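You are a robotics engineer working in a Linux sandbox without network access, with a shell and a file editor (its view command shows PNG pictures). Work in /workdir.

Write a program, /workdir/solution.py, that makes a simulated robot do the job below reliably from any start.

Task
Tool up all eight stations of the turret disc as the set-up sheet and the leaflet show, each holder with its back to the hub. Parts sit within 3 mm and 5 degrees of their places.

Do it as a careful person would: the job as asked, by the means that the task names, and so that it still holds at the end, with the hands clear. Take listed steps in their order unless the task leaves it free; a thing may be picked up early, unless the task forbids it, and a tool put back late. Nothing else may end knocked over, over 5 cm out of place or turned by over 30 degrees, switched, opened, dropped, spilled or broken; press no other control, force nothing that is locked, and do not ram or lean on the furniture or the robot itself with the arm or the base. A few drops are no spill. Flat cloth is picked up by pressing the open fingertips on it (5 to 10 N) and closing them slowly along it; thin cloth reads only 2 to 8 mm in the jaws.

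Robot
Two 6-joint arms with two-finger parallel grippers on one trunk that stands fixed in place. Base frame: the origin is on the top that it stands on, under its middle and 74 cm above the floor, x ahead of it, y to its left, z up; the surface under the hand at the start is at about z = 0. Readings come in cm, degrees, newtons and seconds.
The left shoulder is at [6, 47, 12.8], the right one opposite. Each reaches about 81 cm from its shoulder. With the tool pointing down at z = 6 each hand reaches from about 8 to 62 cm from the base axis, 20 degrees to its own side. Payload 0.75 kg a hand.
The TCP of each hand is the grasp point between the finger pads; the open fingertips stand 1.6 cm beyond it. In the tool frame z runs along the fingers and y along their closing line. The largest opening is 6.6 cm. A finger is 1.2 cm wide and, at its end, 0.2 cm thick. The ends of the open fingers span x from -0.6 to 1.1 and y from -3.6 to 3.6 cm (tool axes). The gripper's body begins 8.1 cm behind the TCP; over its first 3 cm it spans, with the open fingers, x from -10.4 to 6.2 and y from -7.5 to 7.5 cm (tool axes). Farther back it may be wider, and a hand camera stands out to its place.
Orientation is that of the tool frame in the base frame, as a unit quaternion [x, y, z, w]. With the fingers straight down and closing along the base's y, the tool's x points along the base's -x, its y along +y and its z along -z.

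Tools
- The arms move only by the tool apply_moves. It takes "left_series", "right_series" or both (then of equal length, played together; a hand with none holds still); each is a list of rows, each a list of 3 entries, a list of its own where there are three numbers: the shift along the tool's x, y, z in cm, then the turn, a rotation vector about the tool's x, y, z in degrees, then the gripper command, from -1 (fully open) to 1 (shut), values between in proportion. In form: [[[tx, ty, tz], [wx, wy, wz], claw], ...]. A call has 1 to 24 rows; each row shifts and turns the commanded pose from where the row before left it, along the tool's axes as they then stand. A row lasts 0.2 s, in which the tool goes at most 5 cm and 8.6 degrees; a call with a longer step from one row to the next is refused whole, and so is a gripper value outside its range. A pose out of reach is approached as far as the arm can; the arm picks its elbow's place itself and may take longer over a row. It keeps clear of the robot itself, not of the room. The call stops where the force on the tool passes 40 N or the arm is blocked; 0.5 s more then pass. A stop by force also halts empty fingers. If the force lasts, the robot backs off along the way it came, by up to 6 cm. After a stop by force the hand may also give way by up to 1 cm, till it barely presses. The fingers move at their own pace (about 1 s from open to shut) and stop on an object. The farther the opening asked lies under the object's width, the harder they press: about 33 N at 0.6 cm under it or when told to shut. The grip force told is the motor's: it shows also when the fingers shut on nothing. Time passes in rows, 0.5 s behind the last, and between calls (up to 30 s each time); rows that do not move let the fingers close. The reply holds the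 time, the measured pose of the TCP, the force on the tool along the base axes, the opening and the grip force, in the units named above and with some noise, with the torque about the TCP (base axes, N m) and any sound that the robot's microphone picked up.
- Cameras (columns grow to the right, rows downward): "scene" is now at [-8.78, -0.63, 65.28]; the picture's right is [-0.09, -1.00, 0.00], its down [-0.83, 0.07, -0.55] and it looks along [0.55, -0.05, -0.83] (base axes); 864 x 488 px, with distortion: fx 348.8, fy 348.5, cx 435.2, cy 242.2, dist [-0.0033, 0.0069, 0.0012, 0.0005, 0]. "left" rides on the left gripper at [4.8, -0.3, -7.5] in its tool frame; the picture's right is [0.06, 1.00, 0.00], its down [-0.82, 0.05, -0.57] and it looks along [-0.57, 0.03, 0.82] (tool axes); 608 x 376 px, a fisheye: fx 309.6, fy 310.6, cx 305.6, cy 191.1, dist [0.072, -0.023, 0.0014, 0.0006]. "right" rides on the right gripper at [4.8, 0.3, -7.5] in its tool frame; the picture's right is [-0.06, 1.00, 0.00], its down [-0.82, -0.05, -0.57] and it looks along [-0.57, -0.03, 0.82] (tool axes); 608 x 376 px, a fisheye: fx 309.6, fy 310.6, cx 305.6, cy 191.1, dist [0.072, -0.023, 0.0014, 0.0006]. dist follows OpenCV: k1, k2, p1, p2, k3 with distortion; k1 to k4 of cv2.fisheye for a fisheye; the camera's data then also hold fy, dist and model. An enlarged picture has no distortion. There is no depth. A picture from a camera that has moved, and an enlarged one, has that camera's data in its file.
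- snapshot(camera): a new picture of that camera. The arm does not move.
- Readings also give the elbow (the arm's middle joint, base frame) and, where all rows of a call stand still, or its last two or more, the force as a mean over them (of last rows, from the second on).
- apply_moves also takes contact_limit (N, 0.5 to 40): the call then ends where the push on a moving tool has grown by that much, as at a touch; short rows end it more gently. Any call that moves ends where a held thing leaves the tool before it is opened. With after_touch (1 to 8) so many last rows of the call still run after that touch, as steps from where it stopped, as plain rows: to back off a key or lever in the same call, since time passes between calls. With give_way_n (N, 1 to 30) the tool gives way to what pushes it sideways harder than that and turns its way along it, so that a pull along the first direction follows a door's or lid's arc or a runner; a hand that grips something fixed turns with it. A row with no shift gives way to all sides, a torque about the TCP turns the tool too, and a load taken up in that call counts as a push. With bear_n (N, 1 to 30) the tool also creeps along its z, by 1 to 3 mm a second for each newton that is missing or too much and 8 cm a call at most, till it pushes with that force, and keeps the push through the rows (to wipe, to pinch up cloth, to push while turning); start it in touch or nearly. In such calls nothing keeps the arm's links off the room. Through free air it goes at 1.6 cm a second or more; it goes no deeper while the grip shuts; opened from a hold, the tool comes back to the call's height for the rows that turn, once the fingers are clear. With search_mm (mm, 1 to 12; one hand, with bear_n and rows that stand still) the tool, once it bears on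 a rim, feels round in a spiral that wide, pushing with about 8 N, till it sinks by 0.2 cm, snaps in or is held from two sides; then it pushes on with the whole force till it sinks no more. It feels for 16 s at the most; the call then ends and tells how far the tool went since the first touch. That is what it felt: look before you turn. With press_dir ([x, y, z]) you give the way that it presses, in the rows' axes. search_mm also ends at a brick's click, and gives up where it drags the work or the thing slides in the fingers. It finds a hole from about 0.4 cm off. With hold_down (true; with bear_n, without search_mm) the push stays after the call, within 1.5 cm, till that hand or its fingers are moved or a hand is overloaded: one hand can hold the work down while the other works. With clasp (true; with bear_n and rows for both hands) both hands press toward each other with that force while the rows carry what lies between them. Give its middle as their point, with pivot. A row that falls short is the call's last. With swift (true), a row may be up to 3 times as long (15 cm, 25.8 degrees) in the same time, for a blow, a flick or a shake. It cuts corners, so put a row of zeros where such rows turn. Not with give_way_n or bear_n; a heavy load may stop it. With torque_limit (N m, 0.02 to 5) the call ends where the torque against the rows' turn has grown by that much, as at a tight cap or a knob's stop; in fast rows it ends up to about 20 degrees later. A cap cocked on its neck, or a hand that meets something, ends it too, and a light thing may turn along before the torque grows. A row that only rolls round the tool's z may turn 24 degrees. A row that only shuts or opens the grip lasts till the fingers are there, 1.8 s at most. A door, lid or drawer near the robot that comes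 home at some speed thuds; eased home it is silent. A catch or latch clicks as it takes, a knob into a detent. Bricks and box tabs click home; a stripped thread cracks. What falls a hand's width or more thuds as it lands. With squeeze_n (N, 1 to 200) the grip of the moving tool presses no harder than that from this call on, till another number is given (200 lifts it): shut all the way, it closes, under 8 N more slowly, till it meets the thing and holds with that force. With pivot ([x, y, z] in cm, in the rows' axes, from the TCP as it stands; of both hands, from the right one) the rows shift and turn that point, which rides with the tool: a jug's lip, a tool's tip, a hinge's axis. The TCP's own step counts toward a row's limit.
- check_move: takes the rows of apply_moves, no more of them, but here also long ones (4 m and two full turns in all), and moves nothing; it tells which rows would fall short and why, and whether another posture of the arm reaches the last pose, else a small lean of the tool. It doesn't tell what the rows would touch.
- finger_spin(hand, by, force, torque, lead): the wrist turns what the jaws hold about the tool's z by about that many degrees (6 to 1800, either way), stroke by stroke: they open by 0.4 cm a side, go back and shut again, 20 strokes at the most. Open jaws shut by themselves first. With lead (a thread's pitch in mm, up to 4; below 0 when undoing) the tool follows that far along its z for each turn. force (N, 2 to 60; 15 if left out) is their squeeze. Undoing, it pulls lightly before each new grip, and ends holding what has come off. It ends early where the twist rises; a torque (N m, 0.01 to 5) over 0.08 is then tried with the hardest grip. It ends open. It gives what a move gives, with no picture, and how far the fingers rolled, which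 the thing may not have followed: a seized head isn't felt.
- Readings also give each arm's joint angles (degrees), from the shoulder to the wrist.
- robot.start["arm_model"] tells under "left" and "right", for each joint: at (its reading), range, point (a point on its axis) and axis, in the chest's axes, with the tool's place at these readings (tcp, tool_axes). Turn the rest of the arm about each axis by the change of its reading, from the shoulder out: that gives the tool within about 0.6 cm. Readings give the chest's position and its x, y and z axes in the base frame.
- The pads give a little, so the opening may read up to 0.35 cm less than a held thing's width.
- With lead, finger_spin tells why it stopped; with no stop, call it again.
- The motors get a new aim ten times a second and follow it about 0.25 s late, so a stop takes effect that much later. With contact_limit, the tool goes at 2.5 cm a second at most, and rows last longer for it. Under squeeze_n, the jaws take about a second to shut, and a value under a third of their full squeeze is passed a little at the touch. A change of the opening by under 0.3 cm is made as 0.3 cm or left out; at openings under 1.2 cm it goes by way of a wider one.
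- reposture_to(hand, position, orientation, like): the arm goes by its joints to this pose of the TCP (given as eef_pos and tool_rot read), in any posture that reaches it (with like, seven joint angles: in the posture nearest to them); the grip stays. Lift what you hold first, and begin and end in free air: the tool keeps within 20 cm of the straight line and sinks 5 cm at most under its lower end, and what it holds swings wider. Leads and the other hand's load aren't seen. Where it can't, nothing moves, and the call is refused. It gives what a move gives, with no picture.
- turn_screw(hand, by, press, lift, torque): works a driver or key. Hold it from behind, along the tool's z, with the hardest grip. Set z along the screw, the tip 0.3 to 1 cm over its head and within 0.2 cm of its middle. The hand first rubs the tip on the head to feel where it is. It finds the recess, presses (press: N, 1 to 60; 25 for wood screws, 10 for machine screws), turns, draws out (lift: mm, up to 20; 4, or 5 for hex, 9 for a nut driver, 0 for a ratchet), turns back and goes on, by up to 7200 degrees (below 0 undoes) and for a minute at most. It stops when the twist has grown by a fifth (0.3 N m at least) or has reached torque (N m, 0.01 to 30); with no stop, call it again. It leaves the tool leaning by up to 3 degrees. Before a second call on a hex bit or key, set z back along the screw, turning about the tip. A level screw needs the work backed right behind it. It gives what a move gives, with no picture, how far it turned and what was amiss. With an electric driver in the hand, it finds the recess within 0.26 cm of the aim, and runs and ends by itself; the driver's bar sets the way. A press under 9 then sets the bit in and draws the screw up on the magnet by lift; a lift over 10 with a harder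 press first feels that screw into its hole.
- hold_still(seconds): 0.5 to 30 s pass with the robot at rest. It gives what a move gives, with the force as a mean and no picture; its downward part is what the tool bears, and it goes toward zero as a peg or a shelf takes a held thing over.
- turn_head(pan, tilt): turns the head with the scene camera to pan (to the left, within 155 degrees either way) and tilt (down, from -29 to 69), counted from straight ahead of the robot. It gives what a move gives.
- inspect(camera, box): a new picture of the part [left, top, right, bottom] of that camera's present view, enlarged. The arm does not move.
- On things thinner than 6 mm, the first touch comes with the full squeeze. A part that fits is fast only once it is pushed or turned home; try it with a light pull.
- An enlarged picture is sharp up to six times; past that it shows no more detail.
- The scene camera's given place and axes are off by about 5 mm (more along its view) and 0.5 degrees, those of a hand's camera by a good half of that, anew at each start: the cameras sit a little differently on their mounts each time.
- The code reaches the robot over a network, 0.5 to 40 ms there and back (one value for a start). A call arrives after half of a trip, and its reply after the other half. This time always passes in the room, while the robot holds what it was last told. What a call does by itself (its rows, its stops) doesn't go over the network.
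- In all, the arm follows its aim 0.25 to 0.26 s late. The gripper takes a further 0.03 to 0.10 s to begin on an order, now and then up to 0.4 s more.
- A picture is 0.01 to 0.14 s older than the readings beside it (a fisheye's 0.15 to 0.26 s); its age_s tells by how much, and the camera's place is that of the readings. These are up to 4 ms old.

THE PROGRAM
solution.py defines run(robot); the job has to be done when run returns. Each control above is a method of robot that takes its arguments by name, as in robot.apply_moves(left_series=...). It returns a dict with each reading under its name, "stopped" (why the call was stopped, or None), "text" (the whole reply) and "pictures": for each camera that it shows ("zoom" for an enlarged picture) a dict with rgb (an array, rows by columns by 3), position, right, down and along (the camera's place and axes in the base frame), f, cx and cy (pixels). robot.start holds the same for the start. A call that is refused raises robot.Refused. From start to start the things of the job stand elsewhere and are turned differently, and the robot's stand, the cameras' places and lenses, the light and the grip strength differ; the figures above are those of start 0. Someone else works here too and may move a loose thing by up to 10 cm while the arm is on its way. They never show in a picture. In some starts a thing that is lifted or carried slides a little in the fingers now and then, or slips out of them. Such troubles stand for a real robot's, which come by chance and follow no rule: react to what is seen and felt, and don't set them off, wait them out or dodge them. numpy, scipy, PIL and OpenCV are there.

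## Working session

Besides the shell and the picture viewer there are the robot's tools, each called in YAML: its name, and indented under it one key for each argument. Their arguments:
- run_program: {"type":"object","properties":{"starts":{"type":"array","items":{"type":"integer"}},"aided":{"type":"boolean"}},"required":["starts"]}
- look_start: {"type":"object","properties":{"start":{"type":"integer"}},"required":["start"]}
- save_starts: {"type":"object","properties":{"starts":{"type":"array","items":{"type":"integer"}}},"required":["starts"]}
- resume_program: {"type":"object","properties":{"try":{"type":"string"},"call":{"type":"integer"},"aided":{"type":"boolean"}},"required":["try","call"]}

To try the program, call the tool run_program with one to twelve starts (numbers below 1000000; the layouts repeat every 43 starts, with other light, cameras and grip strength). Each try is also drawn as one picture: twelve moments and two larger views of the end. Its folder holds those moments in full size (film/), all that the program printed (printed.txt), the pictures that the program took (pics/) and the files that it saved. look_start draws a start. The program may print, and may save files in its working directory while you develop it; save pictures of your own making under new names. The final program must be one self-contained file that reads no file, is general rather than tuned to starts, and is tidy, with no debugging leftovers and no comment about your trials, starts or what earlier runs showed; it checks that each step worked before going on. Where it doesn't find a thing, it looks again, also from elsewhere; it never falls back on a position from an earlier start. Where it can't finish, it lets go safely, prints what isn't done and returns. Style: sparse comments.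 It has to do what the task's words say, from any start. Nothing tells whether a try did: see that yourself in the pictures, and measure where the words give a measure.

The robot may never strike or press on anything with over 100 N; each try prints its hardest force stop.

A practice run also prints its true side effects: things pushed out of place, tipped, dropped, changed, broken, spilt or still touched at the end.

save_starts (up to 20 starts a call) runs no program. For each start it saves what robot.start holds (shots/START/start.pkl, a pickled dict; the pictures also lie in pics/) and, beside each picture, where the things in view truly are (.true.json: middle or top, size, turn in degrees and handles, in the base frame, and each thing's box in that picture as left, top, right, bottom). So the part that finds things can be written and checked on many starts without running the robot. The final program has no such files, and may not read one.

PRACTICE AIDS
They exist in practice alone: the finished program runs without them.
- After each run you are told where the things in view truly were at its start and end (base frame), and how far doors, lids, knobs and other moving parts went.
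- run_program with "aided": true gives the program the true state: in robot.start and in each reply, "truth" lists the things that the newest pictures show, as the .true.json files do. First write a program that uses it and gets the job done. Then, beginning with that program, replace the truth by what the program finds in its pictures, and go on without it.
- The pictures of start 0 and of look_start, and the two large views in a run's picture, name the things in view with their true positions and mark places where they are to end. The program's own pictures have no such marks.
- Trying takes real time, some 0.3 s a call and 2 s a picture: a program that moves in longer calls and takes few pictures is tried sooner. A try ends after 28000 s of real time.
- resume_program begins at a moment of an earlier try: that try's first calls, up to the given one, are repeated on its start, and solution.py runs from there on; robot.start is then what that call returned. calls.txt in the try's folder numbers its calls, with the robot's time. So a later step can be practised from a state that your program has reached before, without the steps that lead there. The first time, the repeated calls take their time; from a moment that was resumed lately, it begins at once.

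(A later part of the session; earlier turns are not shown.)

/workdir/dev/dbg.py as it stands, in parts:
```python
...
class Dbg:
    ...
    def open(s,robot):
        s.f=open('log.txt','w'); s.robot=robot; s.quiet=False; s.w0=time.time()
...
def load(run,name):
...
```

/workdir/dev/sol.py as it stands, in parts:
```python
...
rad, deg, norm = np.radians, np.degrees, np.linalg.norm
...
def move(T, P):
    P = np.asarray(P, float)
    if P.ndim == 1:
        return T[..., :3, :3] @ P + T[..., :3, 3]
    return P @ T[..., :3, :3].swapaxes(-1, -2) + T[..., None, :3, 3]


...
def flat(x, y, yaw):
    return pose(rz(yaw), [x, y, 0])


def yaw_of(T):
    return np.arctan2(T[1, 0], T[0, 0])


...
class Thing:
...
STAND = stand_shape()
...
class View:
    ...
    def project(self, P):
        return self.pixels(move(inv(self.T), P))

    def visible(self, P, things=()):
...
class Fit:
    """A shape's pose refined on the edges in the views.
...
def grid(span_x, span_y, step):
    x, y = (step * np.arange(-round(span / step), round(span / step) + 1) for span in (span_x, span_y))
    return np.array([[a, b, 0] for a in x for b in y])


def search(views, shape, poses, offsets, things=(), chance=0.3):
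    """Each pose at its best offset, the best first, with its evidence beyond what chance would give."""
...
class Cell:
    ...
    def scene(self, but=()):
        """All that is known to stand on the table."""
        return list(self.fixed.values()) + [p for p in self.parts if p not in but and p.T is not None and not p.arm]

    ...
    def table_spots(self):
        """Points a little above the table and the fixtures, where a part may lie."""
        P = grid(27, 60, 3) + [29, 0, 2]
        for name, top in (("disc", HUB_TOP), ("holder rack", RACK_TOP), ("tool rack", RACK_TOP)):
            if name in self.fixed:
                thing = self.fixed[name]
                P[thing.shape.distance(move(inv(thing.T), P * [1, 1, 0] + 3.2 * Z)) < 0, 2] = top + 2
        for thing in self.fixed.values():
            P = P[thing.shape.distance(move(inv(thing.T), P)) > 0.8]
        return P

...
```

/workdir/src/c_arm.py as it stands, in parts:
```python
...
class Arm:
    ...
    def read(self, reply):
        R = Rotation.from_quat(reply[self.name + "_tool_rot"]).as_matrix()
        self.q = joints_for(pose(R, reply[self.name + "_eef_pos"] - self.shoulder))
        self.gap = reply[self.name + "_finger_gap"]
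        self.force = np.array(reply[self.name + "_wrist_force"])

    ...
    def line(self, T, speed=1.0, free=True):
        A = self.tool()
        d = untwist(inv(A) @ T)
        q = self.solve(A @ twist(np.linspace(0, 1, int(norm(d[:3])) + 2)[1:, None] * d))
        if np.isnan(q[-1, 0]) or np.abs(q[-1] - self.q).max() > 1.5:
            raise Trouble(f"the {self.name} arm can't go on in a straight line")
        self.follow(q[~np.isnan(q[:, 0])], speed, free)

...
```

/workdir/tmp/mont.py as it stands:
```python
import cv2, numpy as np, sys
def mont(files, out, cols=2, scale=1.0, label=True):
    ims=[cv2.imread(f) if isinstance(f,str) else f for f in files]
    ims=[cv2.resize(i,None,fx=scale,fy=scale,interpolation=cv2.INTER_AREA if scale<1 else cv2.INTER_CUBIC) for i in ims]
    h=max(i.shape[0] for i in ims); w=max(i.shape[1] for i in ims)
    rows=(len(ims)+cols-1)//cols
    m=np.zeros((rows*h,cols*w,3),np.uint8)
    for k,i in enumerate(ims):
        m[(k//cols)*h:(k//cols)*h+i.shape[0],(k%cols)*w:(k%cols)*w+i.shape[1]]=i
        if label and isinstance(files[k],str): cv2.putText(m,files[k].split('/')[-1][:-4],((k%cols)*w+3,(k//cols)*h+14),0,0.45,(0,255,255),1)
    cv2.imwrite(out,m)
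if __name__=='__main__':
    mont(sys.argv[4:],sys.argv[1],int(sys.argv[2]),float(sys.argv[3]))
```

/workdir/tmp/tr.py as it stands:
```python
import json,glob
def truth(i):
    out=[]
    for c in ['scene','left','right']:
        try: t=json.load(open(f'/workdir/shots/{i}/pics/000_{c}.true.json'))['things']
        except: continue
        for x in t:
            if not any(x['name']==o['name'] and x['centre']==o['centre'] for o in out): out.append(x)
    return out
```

resume_program:
  try: "013_start16"
  call: 104
  aided: true

```text
start 16: the program ran to its end; ended at 140 s after 2 calls; force stops 0; side effects: none; picture: runs/015_start16/film.png
truly, at the start (base frame, cm): black turning holder middle [21.8, 22.0, 3.4], turned 14.0 degrees; black turning holder middle [27.7, 58.3, 1.8], turned -165.0 degrees; black turning holder middle [42.3, 25.3, 1.8], turned -143.0 degrees; silver boring holder middle [3.4, 28.0, 3.3], turned -108.0 degrees; silver boring holder middle [30.0, 44.1, 3.9], turned -90.0 degrees; silver boring holder middle [46.8, 36.6, 3.3], turned 55.0 degrees; red station stopper middle [40.4, -35.7, 2.4], turned 154.0 degrees; red station stopper middle [39.6, -23.9, 2.4], turned -96.0 degrees; brass sleeve middle [13.0, -7.7, 1.9], turned -176.0 degrees; brass sleeve middle [40.8, -12.3, 1.9], turned 9.0 degrees; gold spot drill middle [25.5, -24.0, 4.3], turned -90.0 degrees; long reamer middle [32.5, -24.0, 6.2], turned -90.0 degrees; thick black drill middle [32.5, -30.0, 5.7], turned -90.0 degrees; set-up sheet middle [58.9, -12.3, 13.3], turned -87.0 degrees; leaflet middle [62.1, 33.0, 13.3], turned -90.0 degrees
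truly, at the end (base frame, cm): black turning holder middle [21.8, 22.0, 3.4], turned 14.0 degrees; black turning holder middle [27.7, 58.3, 1.8], turned -165.0 degrees; black turning holder middle [42.3, 25.3, 1.8], turned -143.0 degrees; silver boring holder middle [30.0, 44.1, 3.9], turned -90.0 degrees; silver boring holder middle [46.8, 36.6, 3.3], turned 55.0 degrees; red station stopper middle [40.4, -35.7, 2.4], turned 154.0 degrees; red station stopper middle [39.6, -23.9, 2.4], turned -96.0 degrees; brass sleeve middle [13.0, -7.7, 1.9], turned -176.0 degrees; brass sleeve middle [40.8, -12.3, 1.9], turned 9.0 degrees; gold spot drill middle [25.5, -24.0, 4.3], turned -90.0 degrees; long reamer middle [32.5, -24.0, 6.2], turned -90.0 degrees; thick black drill middle [32.5, -30.0, 5.7], turned -90.0 degrees; masking tape middle [63.0, -46.0, 1.3], turned -90.0 degrees; leaflet middle [62.1, 33.0, 13.3], turned -90.0 degrees
time_s: 137.6
left_eef_pos: [31.56, 51.53, 36.01]
left_tool_rot: [-0.081, 0.942, 0.028, 0.324]
left_wrist_force: [0.3, -0.7, 0.5]
left_moment: [-0.02, -0.01, 0.0]
left_finger_gap: 0.92
left_grasp_force: 0.0
left_joint angles: [-10.2, -38.3, 0.0, 105.4, 0.3, 75.0, -0.5]
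left_elbow: [-7.69, 44.5, 40.0]
right_eef_pos: [40.99, -63.72, 20.97]
right_tool_rot: [0.961, -0.057, 0.148, -0.228]
right_wrist_force: [5.0, -2.8, 1.6]
right_moment: [-0.01, -0.18, -0.08]
right_finger_gap: 1.04
right_grasp_force: 0.0
right_joint angles: [-41.1, 5.0, 0.0, 93.1, 31.6, 85.7, 142.1]
right_elbow: [12.4, -52.61, 42.21]
right joints allow a turn about the tool's z of: [30.0, -310.0]
the right forearm leant on something, up to 24 N
chest position: [-0.0, 0.0, 12.81]
chest axes: [[1.0, 0.0, 0.0], [0.0, 1.0, 0.0], [0.0, 0.0, 1.0]]
head pan, tilt: [18.6, 61.6]
stops so far: 1
stopped in row 13 (right hand): the arm was blocked; the commanded pose is now the measured one
```

```bash
cd /workdir; ls runs/015_start16 runs/015_start16/pics runs/015_start16/film | head -40; python3 - <<'E'
import sys; sys.path.insert(0,'tmp')
from mont import mont
import glob
f=sorted(glob.glob('runs/015_start16/pics/*.png'))
print(f)
mont([x for x in f if 'scene' in x][-1:]+[x for x in f if 'right' in x][:1],'tmp/m.png',2,0.9)
E
```

```text
runs/015_start16:
calls.txt
film
film.png
pics
printed.txt
solution.py

runs/015_start16/film:
00_0s.png
01_18s.png
02_31s.png
03_42s.png
04_55s.png
05_67s.png
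06_81s.png
07_92s.png
08_104s.png
09_119s.png
10_134s.png
11_140s.png

runs/015_start16/pics:
127_scene.json
127_scene.png
['runs/015_start16/pics/127_scene.png']
```

View /workdir/tmp/m.png

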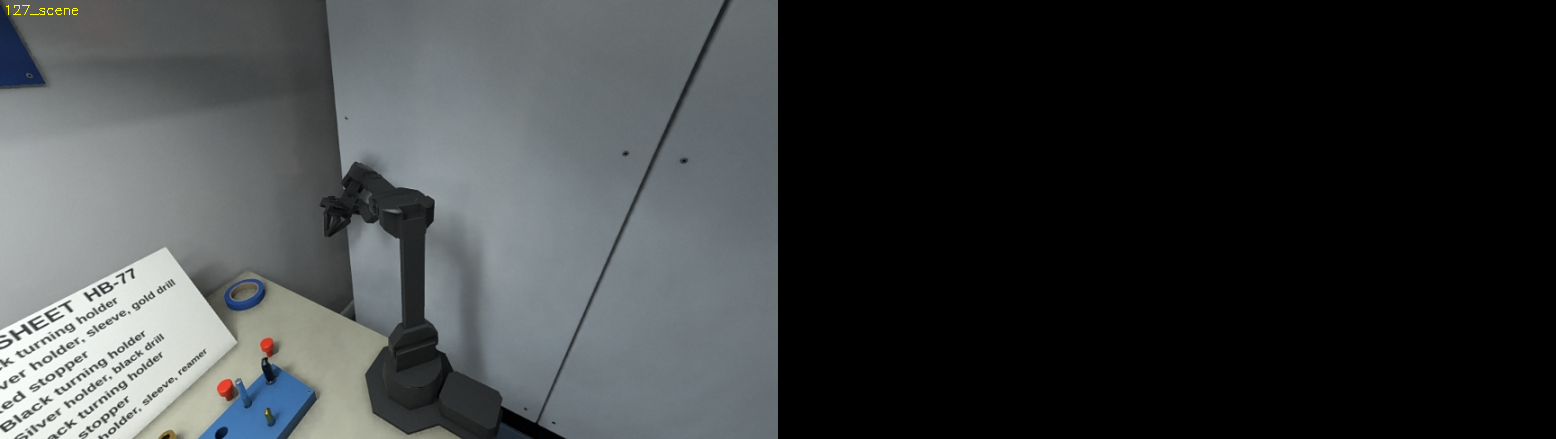

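```bash
cd /workdir; python3 - <<'E'
import sys; sys.path.insert(0,'tmp')
from mont import mont
import cv2, numpy as np
ims=[]
for i in range(43):
    im=cv2.imread(f'shots/{i}/pics/000_scene.png'); im=(255*(im/255.)**0.7).astype(np.uint8)
    cv2.putText(im,str(i),(10,60),0,2,(0,255,255),4); ims.append(im)
mont(ims,'tmp/m.png',6,0.3)
E
```

```text
(no output)
```

View /workdir/tmp/m.png

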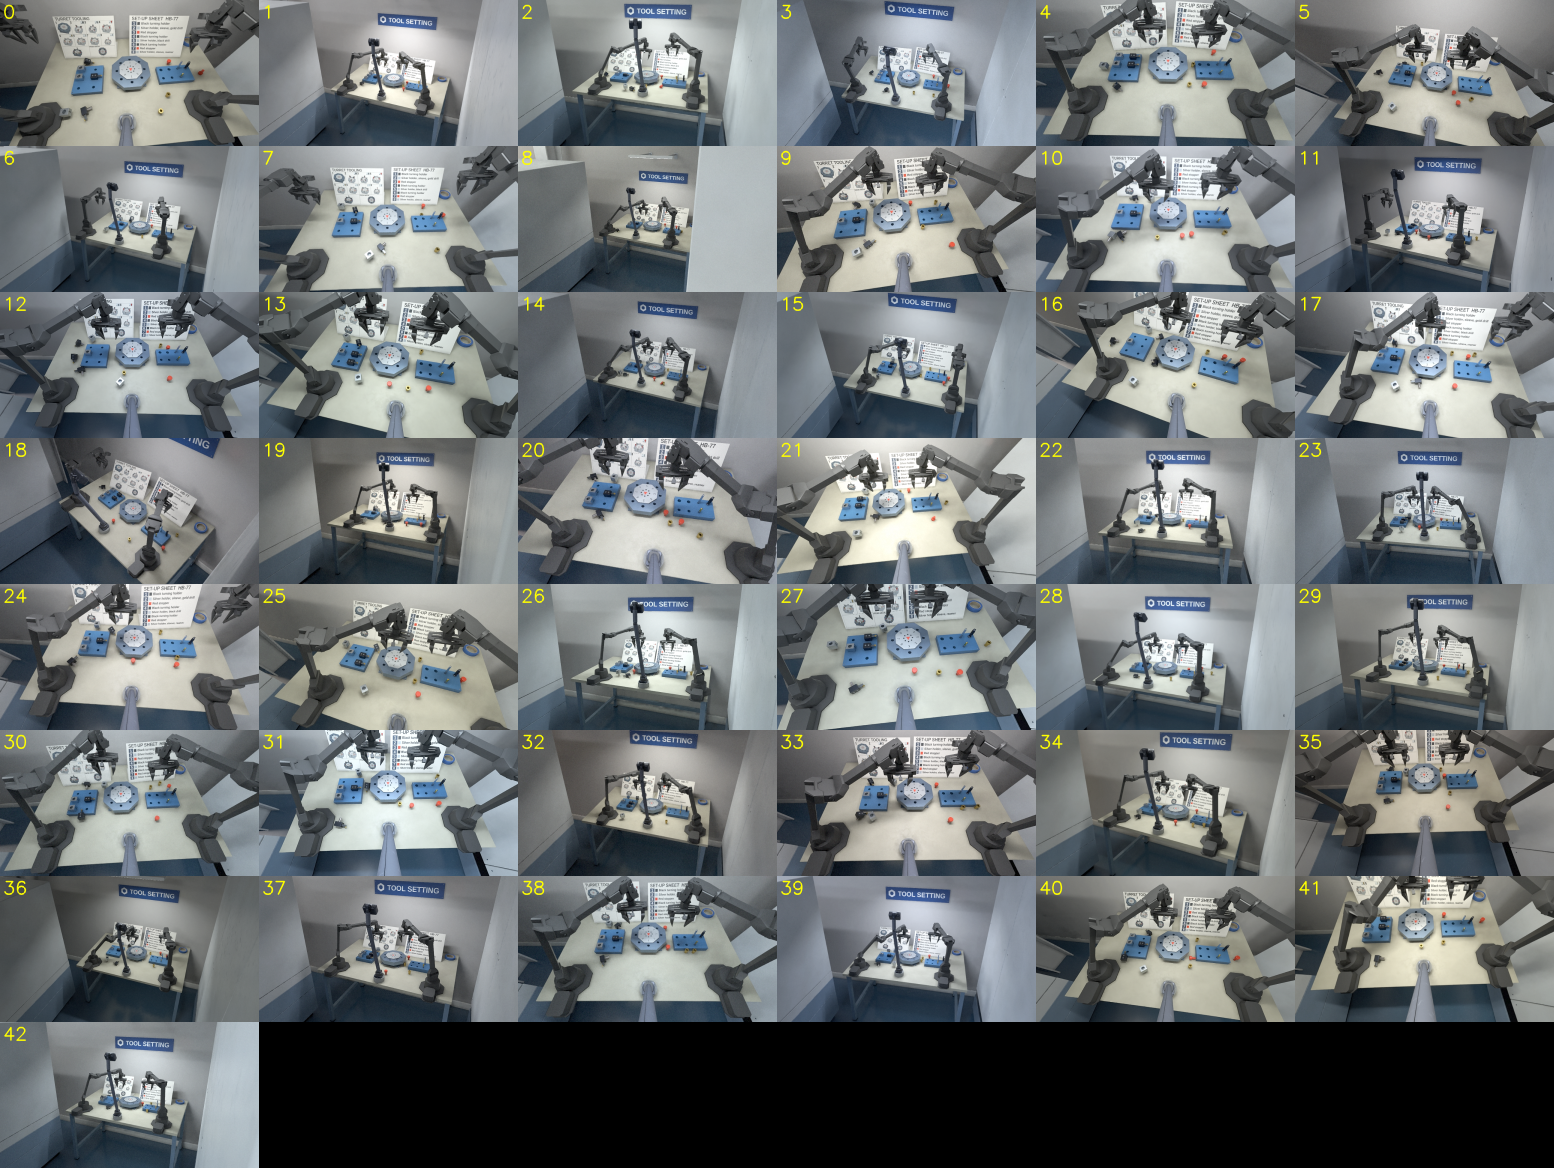

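```bash
cd /workdir/dev; python3 - <<'E'
import sys; sys.path.insert(0,'../tmp')
from mont import mont
from dbg import load
import cv2, numpy as np
cell,views,sv=load('../runs/014_start16','setup')
print([(tuple(v.size),round(v.f)) for v in views])
ims=[]
for v in views[:12]:
    s=420/max(v.size); ims.append(cv2.resize(v.rgb[:,:,::-1],None,fx=s,fy=s,interpolation=cv2.INTER_AREA))
mont(ims,'../tmp/m.png',4,1)
E
```

```text
[((np.int64(608), np.int64(608)), 346), ((np.int64(608), np.int64(608)), 433), ((np.int64(608), np.int64(608)), 352), ((np.int64(608), np.int64(608)), 438), ((np.int64(608), np.int64(608)), 390), ((np.int64(608), np.int64(608)), 452), ((np.int64(608), np.int64(608)), 408), ((np.int64(608), np.int64(608)), 393), ((np.int64(608), np.int64(608)), 441), ((np.int64(608), np.int64(608)), 401), ((np.int64(608), np.int64(608)), 333), ((np.int64(608), np.int64(608)), 420), ((np.int64(608), np.int64(608)), 444), ((np.int64(608), np.int64(608)), 435), ((np.int64(608), np.int64(608)), 440), ((np.int64(608), np.int64(608)), 427), ((np.int64(608), np.int64(608)), 421), ((np.int64(608), np.int64(608)), 444), ((np.int64(608), np.int64(608)), 393), ((np.int64(608), np.int64(608)), 370)]
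```

View /workdir/tmp/m.png

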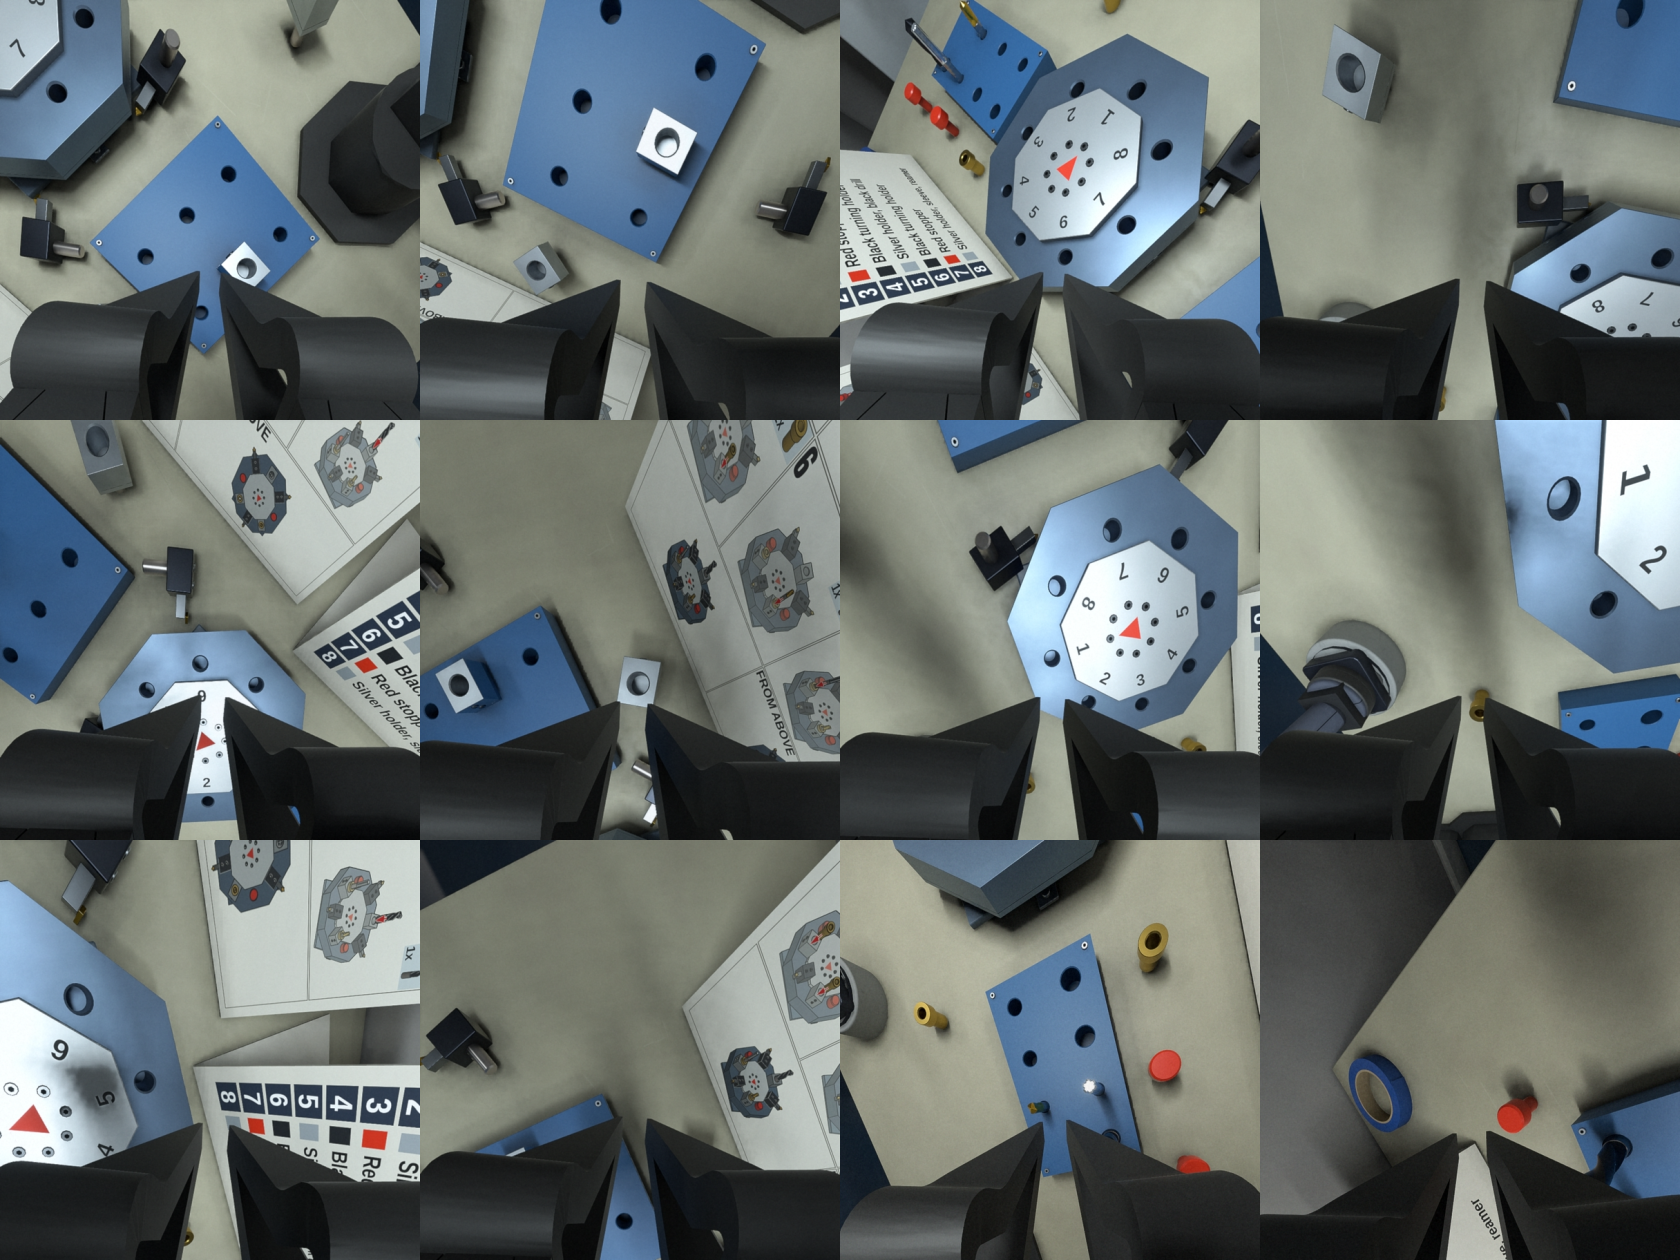

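```bash
cd /workdir/dev; cat > data.py <<'E'
import sys,glob; sys.path.insert(0,'../tmp')
from dbg import load,dbg
from tr import truth
from mont import mont
import cv2, numpy as np, sol
from sol import *
RUNS=[r for r in sorted(glob.glob('../runs/01[34]_start*')) if glob.glob(r+'/setup.pkl')]
def num(r): return int(r.split('start')[1])
E
cat > t_stand.py <<'E'
from data import *
import time
for r in RUNS:
    cell,views,sv=load(r,'setup'); tr=truth(num(r)%43); t0=time.time()
    disc=cell.fixed['disc'].T; out=[]
    for side,name in ((1,'leaflet'),(-1,'set-up sheet')):
        allv=sv+views
        poses=[flat(disc[0,3]+28,disc[1,3]+24*side,rad(a)) for a in range(-10,11,2)]
        use=[v for v in allv if v.arm.side==side]
        f=search(use,STAND,poses,grid(8,12,0.4),cell.scene(),0.15)
        fits=[Fit(use,STAND,T,[1,1,.1,.005,.005,.05],cell.scene(),reaches=(8,5,3)) for s,T in f[:2]]
        b=max(fits,key=lambda f:f.score)
        t=[x for x in tr if x['name']==name]
        out.append(f"{f[0][0]:.0f} {b.score:.2f} {b.count} {b.T[:2,3].round(1)} {deg(yaw_of(b.T)):.1f} true {(t[0]['centre'][:2],t[0]['yaw']+90) if t else None} rel {(b.T[:2,3]-disc[:2,3]).round()}")
    print(num(r),*out,round(time.time()-t0,1),sep=' | ')
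E
python3 t_stand.py
```

```text
0 | 147 0.45 276 [62.2 24.5] -3.8 true ([61.4, 25.2], -3.0) rel [30. 30.] | 145 0.38 251 [ 57.8 -28.2] -5.9 true ([57.6, -27.5], -6.0) rel [ 26. -23.] | 0.6
1 | 158 0.40 271 [66.  26.4] 1.4 true ([66.3, 26.1], 1.0) rel [29. 27.] | 112 0.29 237 [ 61.2 -23.6] -1.9 true ([61.4, -24.3], -2.0) rel [ 24. -23.] | 0.6
10 | 153 0.44 267 [66.7 24.6] 0.8 true ([66.6, 23.3], 0.0) rel [29. 24.] | 201 0.49 310 [ 65.5 -21.7] -1.0 true ([64.4, -22.9], -1.0) rel [ 28. -22.] | 0.5
19 | 190 0.58 275 [61.6 33. ] 4.1 true None rel [29. 23.] | 121 0.54 149 [ 62.5 -14.1] -0.3 true ([62.0, -14.0], 0.0) rel [ 30. -24.] | 0.5
2 | 149 0.36 342 [56.  26.6] 3.4 true None rel [24. 22.] | 128 0.46 258 [ 58.7 -16.8] -0.4 true ([58.3, -16.8], 0.0) rel [ 27. -22.] | 0.6
14 | 150 0.43 214 [62.7 17.9] 0.9 true ([61.8, 18.3], 1.0) rel [30. 23.] | 158 0.52 284 [ 57.3 -29.3] 3.8 true ([56.9, -29.3], 4.0) rel [ 25. -24.] | 0.5
16 | 147 0.41 231 [61.8 33.2] 0.3 true ([62.1, 33.0], 0.0) rel [30. 23.] | 132 0.40 232 [ 58.9 -12.3] 2.5 true ([58.9, -12.3], 3.0) rel [ 27. -22.] | 0.5
21 | 143 0.50 222 [66.8 36.8] 2.2 true ([66.0, 36.3], 2.0) rel [29. 26.] | 142 0.57 213 [ 66.6 -14. ] -0.3 true ([65.5, -14.0], 0.0) rel [ 29. -24.] | 0.5
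30 | 141 0.36 263 [59.6 36.1] 4.1 true ([59.8, 36.0], 4.0) rel [28. 31.] | 159 0.48 266 [ 60.5 -21.8] 4.2 true ([60.3, -21.7], 4.0) rel [ 29. -27.] | 0.6
40 | 177 0.43 282 [61.8 23.8] 2.5 true ([61.3, 23.6], 2.0) rel [30. 24.] | 128 0.49 224 [ 59.1 -26.3] 0.9 true ([58.7, -26.2], 1.0) rel [ 27. -26.] | 0.5
5 | 158 0.46 256 [67.7 22.5] -2.6 true ([67.0, 23.4], -2.0) rel [31. 23.] | 132 0.37 291 [ 60.6 -24.9] 0.3 true ([60.9, -23.8], 1.0) rel [ 24. -24.] | 0.6
```

```bash
cd /workdir/dev; cat >> data.py <<'E'
def stands(cell,views,sv):
    disc=cell.fixed['disc'].T
    for side,name in ((1,'leaflet'),(-1,'sheet')):
        poses=[flat(disc[0,3]+28,disc[1,3]+26*side,rad(a)) for a in range(-10,11,2)]
        use=[v for v in sv+views if v.arm.side==side]
        f=search(use,STAND,poses,grid(8,12,0.4),cell.scene(),0.15)
        cell.fixed[name]=Thing(STAND,Fit(use,STAND,f[0][1],[1,1,.1,.005,.005,.05],cell.scene(),reaches=(8,5,3)).T)
E
cat > t_col.py <<'E'
from data import *
import matplotlib; matplotlib.use('Agg'); import matplotlib.pyplot as plt
fig,ax=plt.subplots(2,2,figsize=(13,9)); ax=ax.ravel()
col={'black':'k','silver':'c','red':'r','brass':'y','table':'tan','rack':'b'}
S={k:[] for k in col}
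for r in RUNS:
    cell,views,sv=load(r,'setup'); stands(cell,views,sv); tr=truth(num(r)%43)
    P=grid(22,55,2)+[28,0,0]
    parts=[t for t in tr if t['name'].split()[0] in col]
    P=P[np.min([norm(P[:,:2]-t['centre'][:2],axis=1) for t in parts],0)>6]
    for v in views:
        L=np.log(cv2.GaussianBlur(v.rgb,(0,0),1.2)+6.)
        def at(P):
            u=v.project(P).round().astype(int); return L[u[:,1],u[:,0]]
        vis=v.visible(P+0.05*Z,cell.scene())
        if vis.sum()<10: continue
        c=at(P[vis]); f=lambda c:np.c_[c[:,0]-c[:,1],c[:,2]-c[:,1],c.mean(1)]
        ref=np.median(f(c),0); S['table'].append(f(c)-ref)
        if v is views[0] or v is views[-1]: print(num(r),ref.round(2),end='; ')
        R=move(cell.fixed['holder rack'].T,grid(9,1,1)+[0,0.5,3.65]); R=R[v.visible(R,cell.scene())]
        if len(R): S['rack'].append(f(at(R))-ref)
        for t in parts:
            k=t['name'].split()[0]; C=np.array(t['centre'])+grid(.5,.5,.5)+ (1.2*Z if k!='black' and t['tilt']==0 else 0)
            if k=='black': continue
            C=C[v.visible(C,cell.scene())]
            if len(C): S[k].append(f(at(C))-ref)
for k in ('table','rack','silver','red','brass'):
    a=np.vstack(S[k]); ax[0].plot(a[:,0],a[:,1],'.',c=col[k],ms=1.5); ax[1].plot(a[:,2],a[:,1]-a[:,0],'.',c=col[k],ms=1.5)
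    if k in('table','silver'): ax[2].plot(a[:,0],a[:,1],'.',c=col[k],ms=1.5); ax[3].plot(a[:,2],a[:,1]-a[:,0]/2,'.',c=col[k],ms=1.5)
ax[2].axis([-.3,.2,-.2,.5]); ax[3].axis([-2,1,-.3,.6])
for a in ax: a.grid()
plt.tight_layout(); plt.savefig('../tmp/m.png',dpi=85)
E
python3 t_col.py
```

```text
Traceback (most recent call last):
  File "/workdir/dev/t_col.py", line 2, in <module>
    import matplotlib; matplotlib.use('Agg'); import matplotlib.pyplot as plt
    ^^^^^^^^^^^^^^^^^
ModuleNotFoundError: No module named 'matplotlib'
```

View /workdir/tmp/m.png

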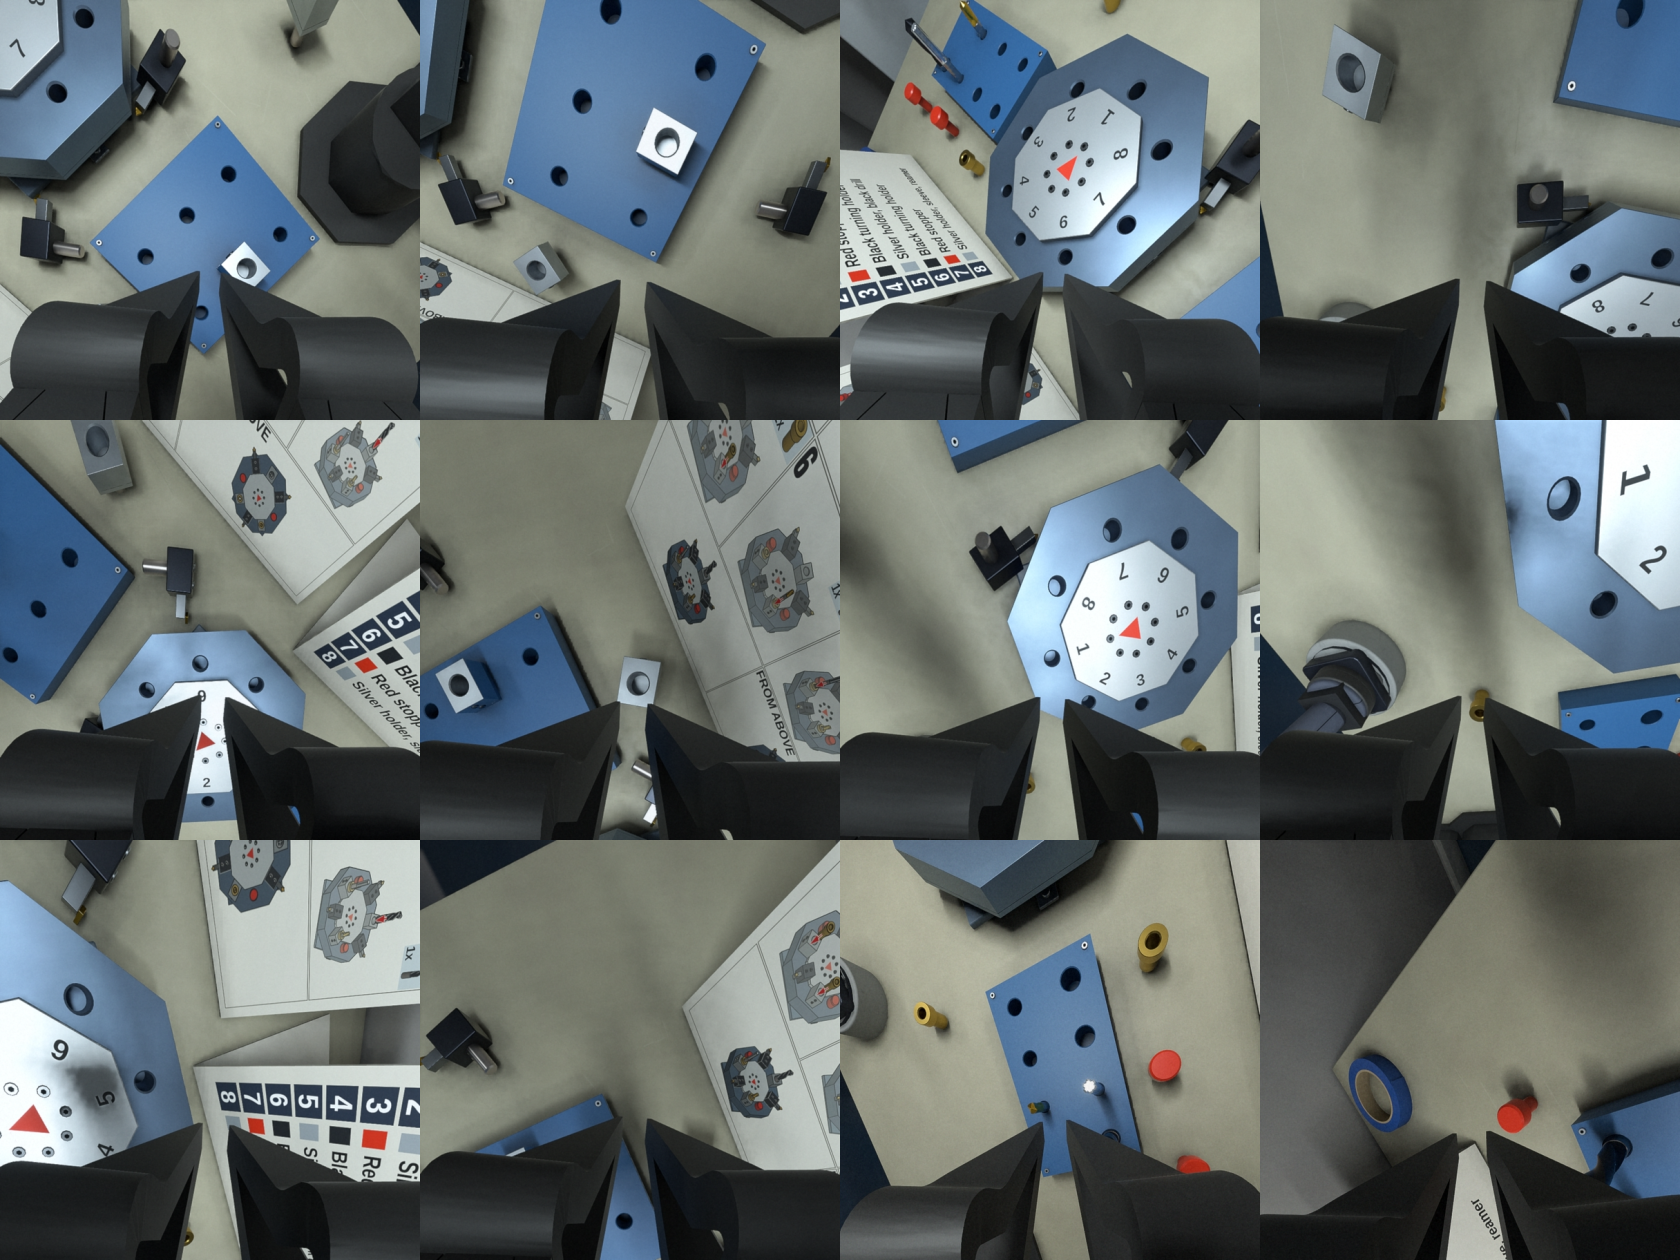

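```bash
cd /workdir/dev; python3 - <<'E'
s=open('t_col.py').read()
s=s.replace("import matplotlib; matplotlib.use('Agg'); import matplotlib.pyplot as plt\n","").replace("fig,ax=plt.subplots(2,2,figsize=(13,9)); ax=ax.ravel()\n","")
s=s[:s.index("for k in ('table','rack','silver'")]
s+='''
def plot(fx,fy,lim,step):
    im=np.full((400,520,3),255,np.uint8); tx=lambda x:(x-lim[0])/(lim[1]-lim[0])*520; ty=lambda y:400-(y-lim[2])/(lim[3]-lim[2])*400
    for x in np.arange(lim[0],lim[1],step[0]): cv2.line(im,(int(tx(x)),0),(int(tx(x)),400),(220,220,220)); cv2.putText(im,f'{x:.1f}',(int(tx(x)),395),0,.35,0)
    for y in np.arange(lim[2],lim[3],step[1]): cv2.line(im,(0,int(ty(y))),(520,int(ty(y))),(220,220,220)); cv2.putText(im,f'{y:.1f}',(2,int(ty(y))),0,.35,0)
    for k,c in (('table',(90,150,190)),('rack',(255,0,0)),('silver',(0,160,0)),('red',(0,0,255)),('brass',(0,200,220))):
        a=np.vstack(S[k]); x=tx(fx(a)).astype(int); y=ty(fy(a)).astype(int); ok=(x>=0)&(x<520)&(y>=0)&(y<400); im[y[ok],x[ok]]=c
    return im
mont([plot(lambda a:a[:,0],lambda a:a[:,1],[-1.2,2,-1.4,1],(.4,.4)),plot(lambda a:a[:,2],lambda a:a[:,1]-a[:,0]/2,[-2,1,-.2,.6],(.5,.1))],'../tmp/m2.png',2)
'''
open('t_col.py','w').write(s)
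E
python3 t_col.py
```

```text
0 [ 0.01 -0.13  4.82]; 0 [ 0.03 -0.07  4.45]; 1 [ 0.02 -0.11  5.14]; 1 [ 0.01 -0.11  5.13]; 10 [ 0.02 -0.09  5.  ]; 10 [ 0.02 -0.11  4.87]; 19 [ 0.07 -0.19  5.02]; 19 [ 0.04 -0.18  4.92]; 2 [ 0.01 -0.14  5.13]; 2 [ 0.01 -0.13  5.07]; 14 [ 0.   -0.12  4.79]; 14 [-0.01 -0.08  5.  ]; 16 [-0.03 -0.1   5.14]; 16 [ 0.   -0.13  4.95]; 21 [ 0.01 -0.13  4.97]; 21 [-0.04 -0.11  4.68]; 30 [-0.01 -0.09  5.06]; 30 [ 0.   -0.11  5.07]; 40 [-0.02 -0.12  5.01]; 40 [-0.01 -0.13  5.09]; 5 [-0.02 -0.1   5.06]; 5 [-0.01 -0.11  4.82]; 
```

View /workdir/tmp/m2.png

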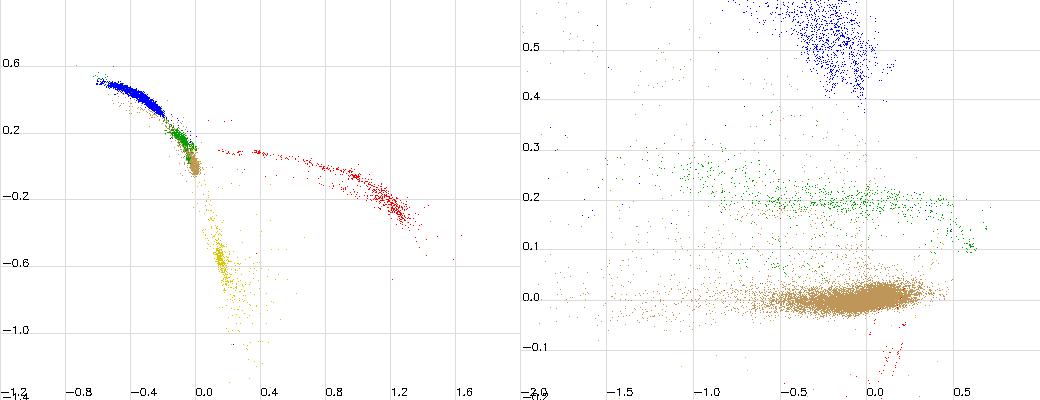

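```bash
cd /workdir/dev; cat > t_col2.py <<'E'
from data import *
ims=[]
def tones(v):
    L=np.log(cv2.GaussianBlur(v.rgb.astype(np.float32),(0,0),1.0)+6)
    return np.dstack([L[...,0]-L[...,1],L[...,2]-L[...,1],L.mean(2)])
for r in RUNS:
    cell,views,sv=load(r,'setup'); stands(cell,views,sv)
    P=grid(22,55,2)+[28,0,0.05]; refs={}
    for v in views:
        Q=P[v.visible(P,cell.scene())]; u=v.project(Q).round().astype(int)
        if len(Q)>10: refs.setdefault(v.arm.name,[]).append(np.median(tones(v)[u[:,1],u[:,0]],0))
    print(num(r),*[(np.median(a,0).round(2),np.std(a,0).round(3)) for a in refs.values()])
    if num(r) in (0,10,14,30,16,2):
      for v in views[:2]:
        t=tones(v)-np.median(refs[v.arm.name],0); R,B,V=t.transpose(2,0,1); bl=B-R/2
        c=np.select([(R>0.3)&(R>-1.2*B),B<-0.22,(V<-1.9)|(V<-1.0)&(bl>0.06),bl>0.35,bl>0.06],[1,2,3,4,5],0)
        pal=np.array([[150,190,200],[0,0,255],[0,200,255],[0,0,0],[255,80,0],[0,200,0]],np.uint8)
        ims.append(cv2.resize(pal[c],(300,300),interpolation=cv2.INTER_AREA))
mont(ims,'../tmp/m2.png',4)
E
python3 t_col2.py
```

```text
0 (array([ 0.01, -0.13,  4.98], dtype=float32), array([0.  , 0.  , 0.11], dtype=float32)) (array([ 0.03, -0.08,  4.69], dtype=float32), array([0.  , 0.  , 0.15], dtype=float32))
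1 (array([ 0.01, -0.11,  5.12], dtype=float32), array([0.  , 0.01, 0.14], dtype=float32)) (array([ 0.01, -0.12,  5.13], dtype=float32), array([0.  , 0.01, 0.12], dtype=float32))
10 (array([ 0.02, -0.08,  5.06], dtype=float32), array([0.  , 0.01, 0.09], dtype=float32)) (array([ 0.01, -0.1 ,  5.04], dtype=float32), array([0.  , 0.  , 0.15], dtype=float32))
19 (array([ 0.07, -0.2 ,  4.91], dtype=float32), array([0.  , 0.  , 0.15], dtype=float32)) (array([ 0.04, -0.18,  4.76], dtype=float32), array([0.  , 0.  , 0.15], dtype=float32))
2 (array([ 0.01, -0.14,  5.02], dtype=float32), array([0.  , 0.01, 0.12], dtype=float32)) (array([ 0.  , -0.12,  5.1 ], dtype=float32), array([0.  , 0.01, 0.09], dtype=float32))
14 (array([-0.  , -0.11,  4.96], dtype=float32), array([0.  , 0.01, 0.14], dtype=float32)) (array([-0.01, -0.09,  4.89], dtype=float32), array([0.  , 0.01, 0.16], dtype=float32))
16 (array([-0.03, -0.1 ,  4.94], dtype=float32), array([0.  , 0.01, 0.1 ], dtype=float32)) (array([-0.  , -0.12,  5.01], dtype=float32), array([0.  , 0.01, 0.15], dtype=float32))
21 (array([ 0.01, -0.13,  5.01], dtype=float32), array([0.  , 0.  , 0.08], dtype=float32)) (array([-0.04, -0.11,  5.1 ], dtype=float32), array([0.  , 0.  , 0.15], dtype=float32))
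30 (array([-0.01, -0.1 ,  4.97], dtype=float32), array([0.  , 0.  , 0.08], dtype=float32)) (array([-0.  , -0.11,  4.92], dtype=float32), array([0.  , 0.01, 0.15], dtype=float32))
40 (array([-0.02, -0.12,  4.94], dtype=float32), array([0.  , 0.01, 0.11], dtype=float32)) (array([-0.01, -0.13,  4.96], dtype=float32), array([0.  , 0.  , 0.15], dtype=float32))
5 (array([-0.02, -0.12,  4.96], dtype=float32), array([0.  , 0.01, 0.11], dtype=float32)) (array([-0.02, -0.1 ,  5.02], dtype=float32), array([0.  , 0.01, 0.17], dtype=float32))
```

View /workdir/tmp/m2.png

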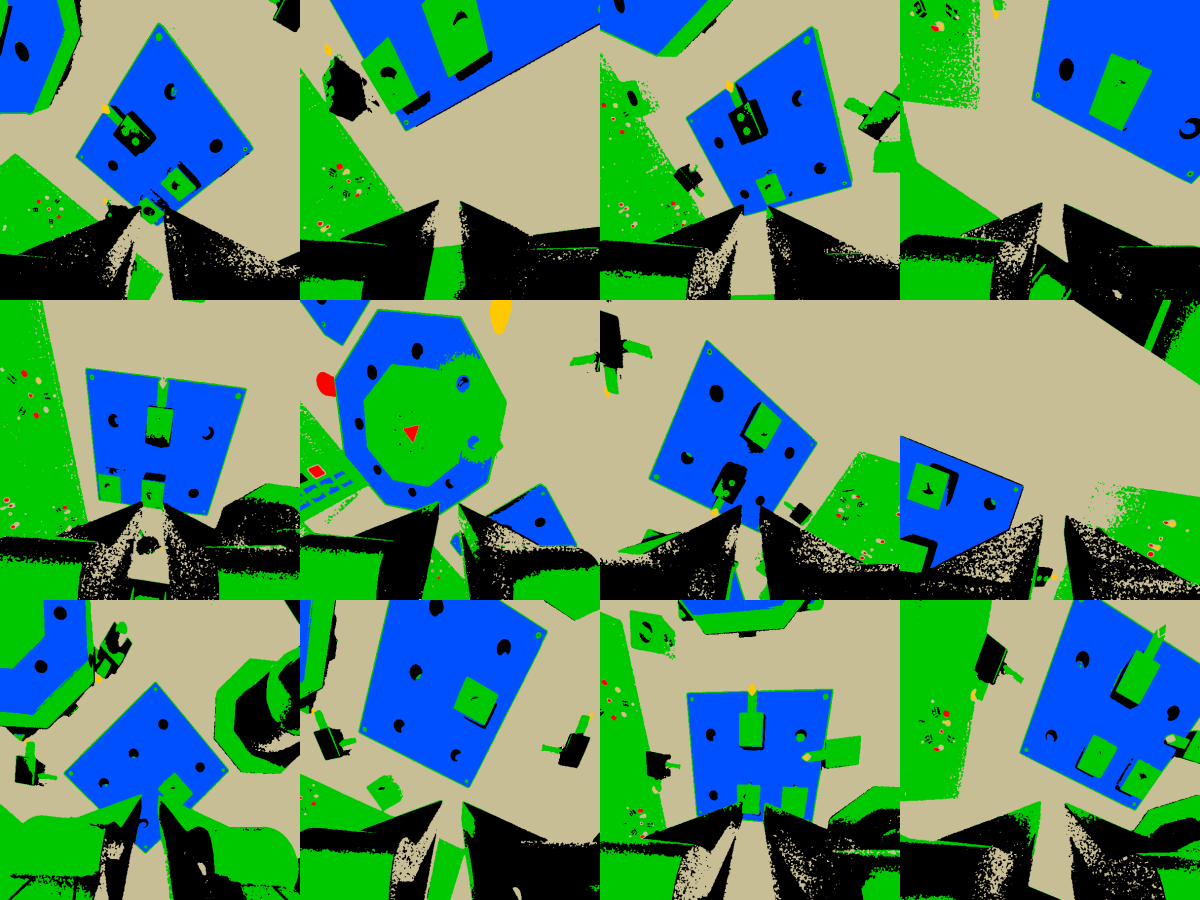

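```bash
cd /workdir/dev; python3 - <<'E'
import sys; sys.path.insert(0,'../tmp')
from tr import truth
import collections
C=collections.defaultdict(list)
for i in range(43):
    for t in truth(i):
        k=t['name'].split()[0]
        if k in('black','silver','red','brass'): C[(k,t['tilt'],t['centre'][2],tuple(t['foot_top_z']))].append(i)
for k in sorted(C): print(k,len(C[k]),C[k] if len(C[k])<9 else '')
E
```

```text
('black', 0, 3.6, (0.6, 6.6)) 55 
('black', 3, 2.9, (-0.3, 6.1)) 2 [15, 40]
('black', 3, 3.6, (0.4, 6.9)) 1 [13]
('black', 3, 3.7, (0.5, 6.8)) 1 [23]
('black', 6, 2.8, (-0.5, 6.2)) 4 [29, 30, 32, 33]
('black', 6, 3.7, (0.2, 7.1)) 1 [7]
('black', 42, 1.3, (-3.4, 6.1)) 14 
('black', 43, 1.4, (-3.7, 6.4)) 1 [25]
('black', 90, 1.8, (0.0, 3.6)) 46 
('black', 90, 3.8, (0.0, 7.6)) 3 [6, 17, 19]
('black', 159, 3.4, (0.0, 6.9)) 1 [16]
('brass', 0, 1.9, (0.0, 3.8)) 85 
('brass', 4, 2.0, (-0.1, 4.0)) 1 [33]
('red', 0, 2.4, (0.0, 4.8)) 80 
('red', 90, 1.5, (-0.6, 3.6)) 2 [2, 14]
('red', 90, 1.5, (-0.3, 3.2)) 1 [40]
('red', 180, 2.4, (0.0, 4.8)) 2 [0, 21]
('silver', 0, 3.3, (0.0, 6.6)) 60 
('silver', 0, 3.9, (0.6, 7.2)) 68 
('silver', 90, 2.2, (0.0, 4.4)) 1 [10]
```

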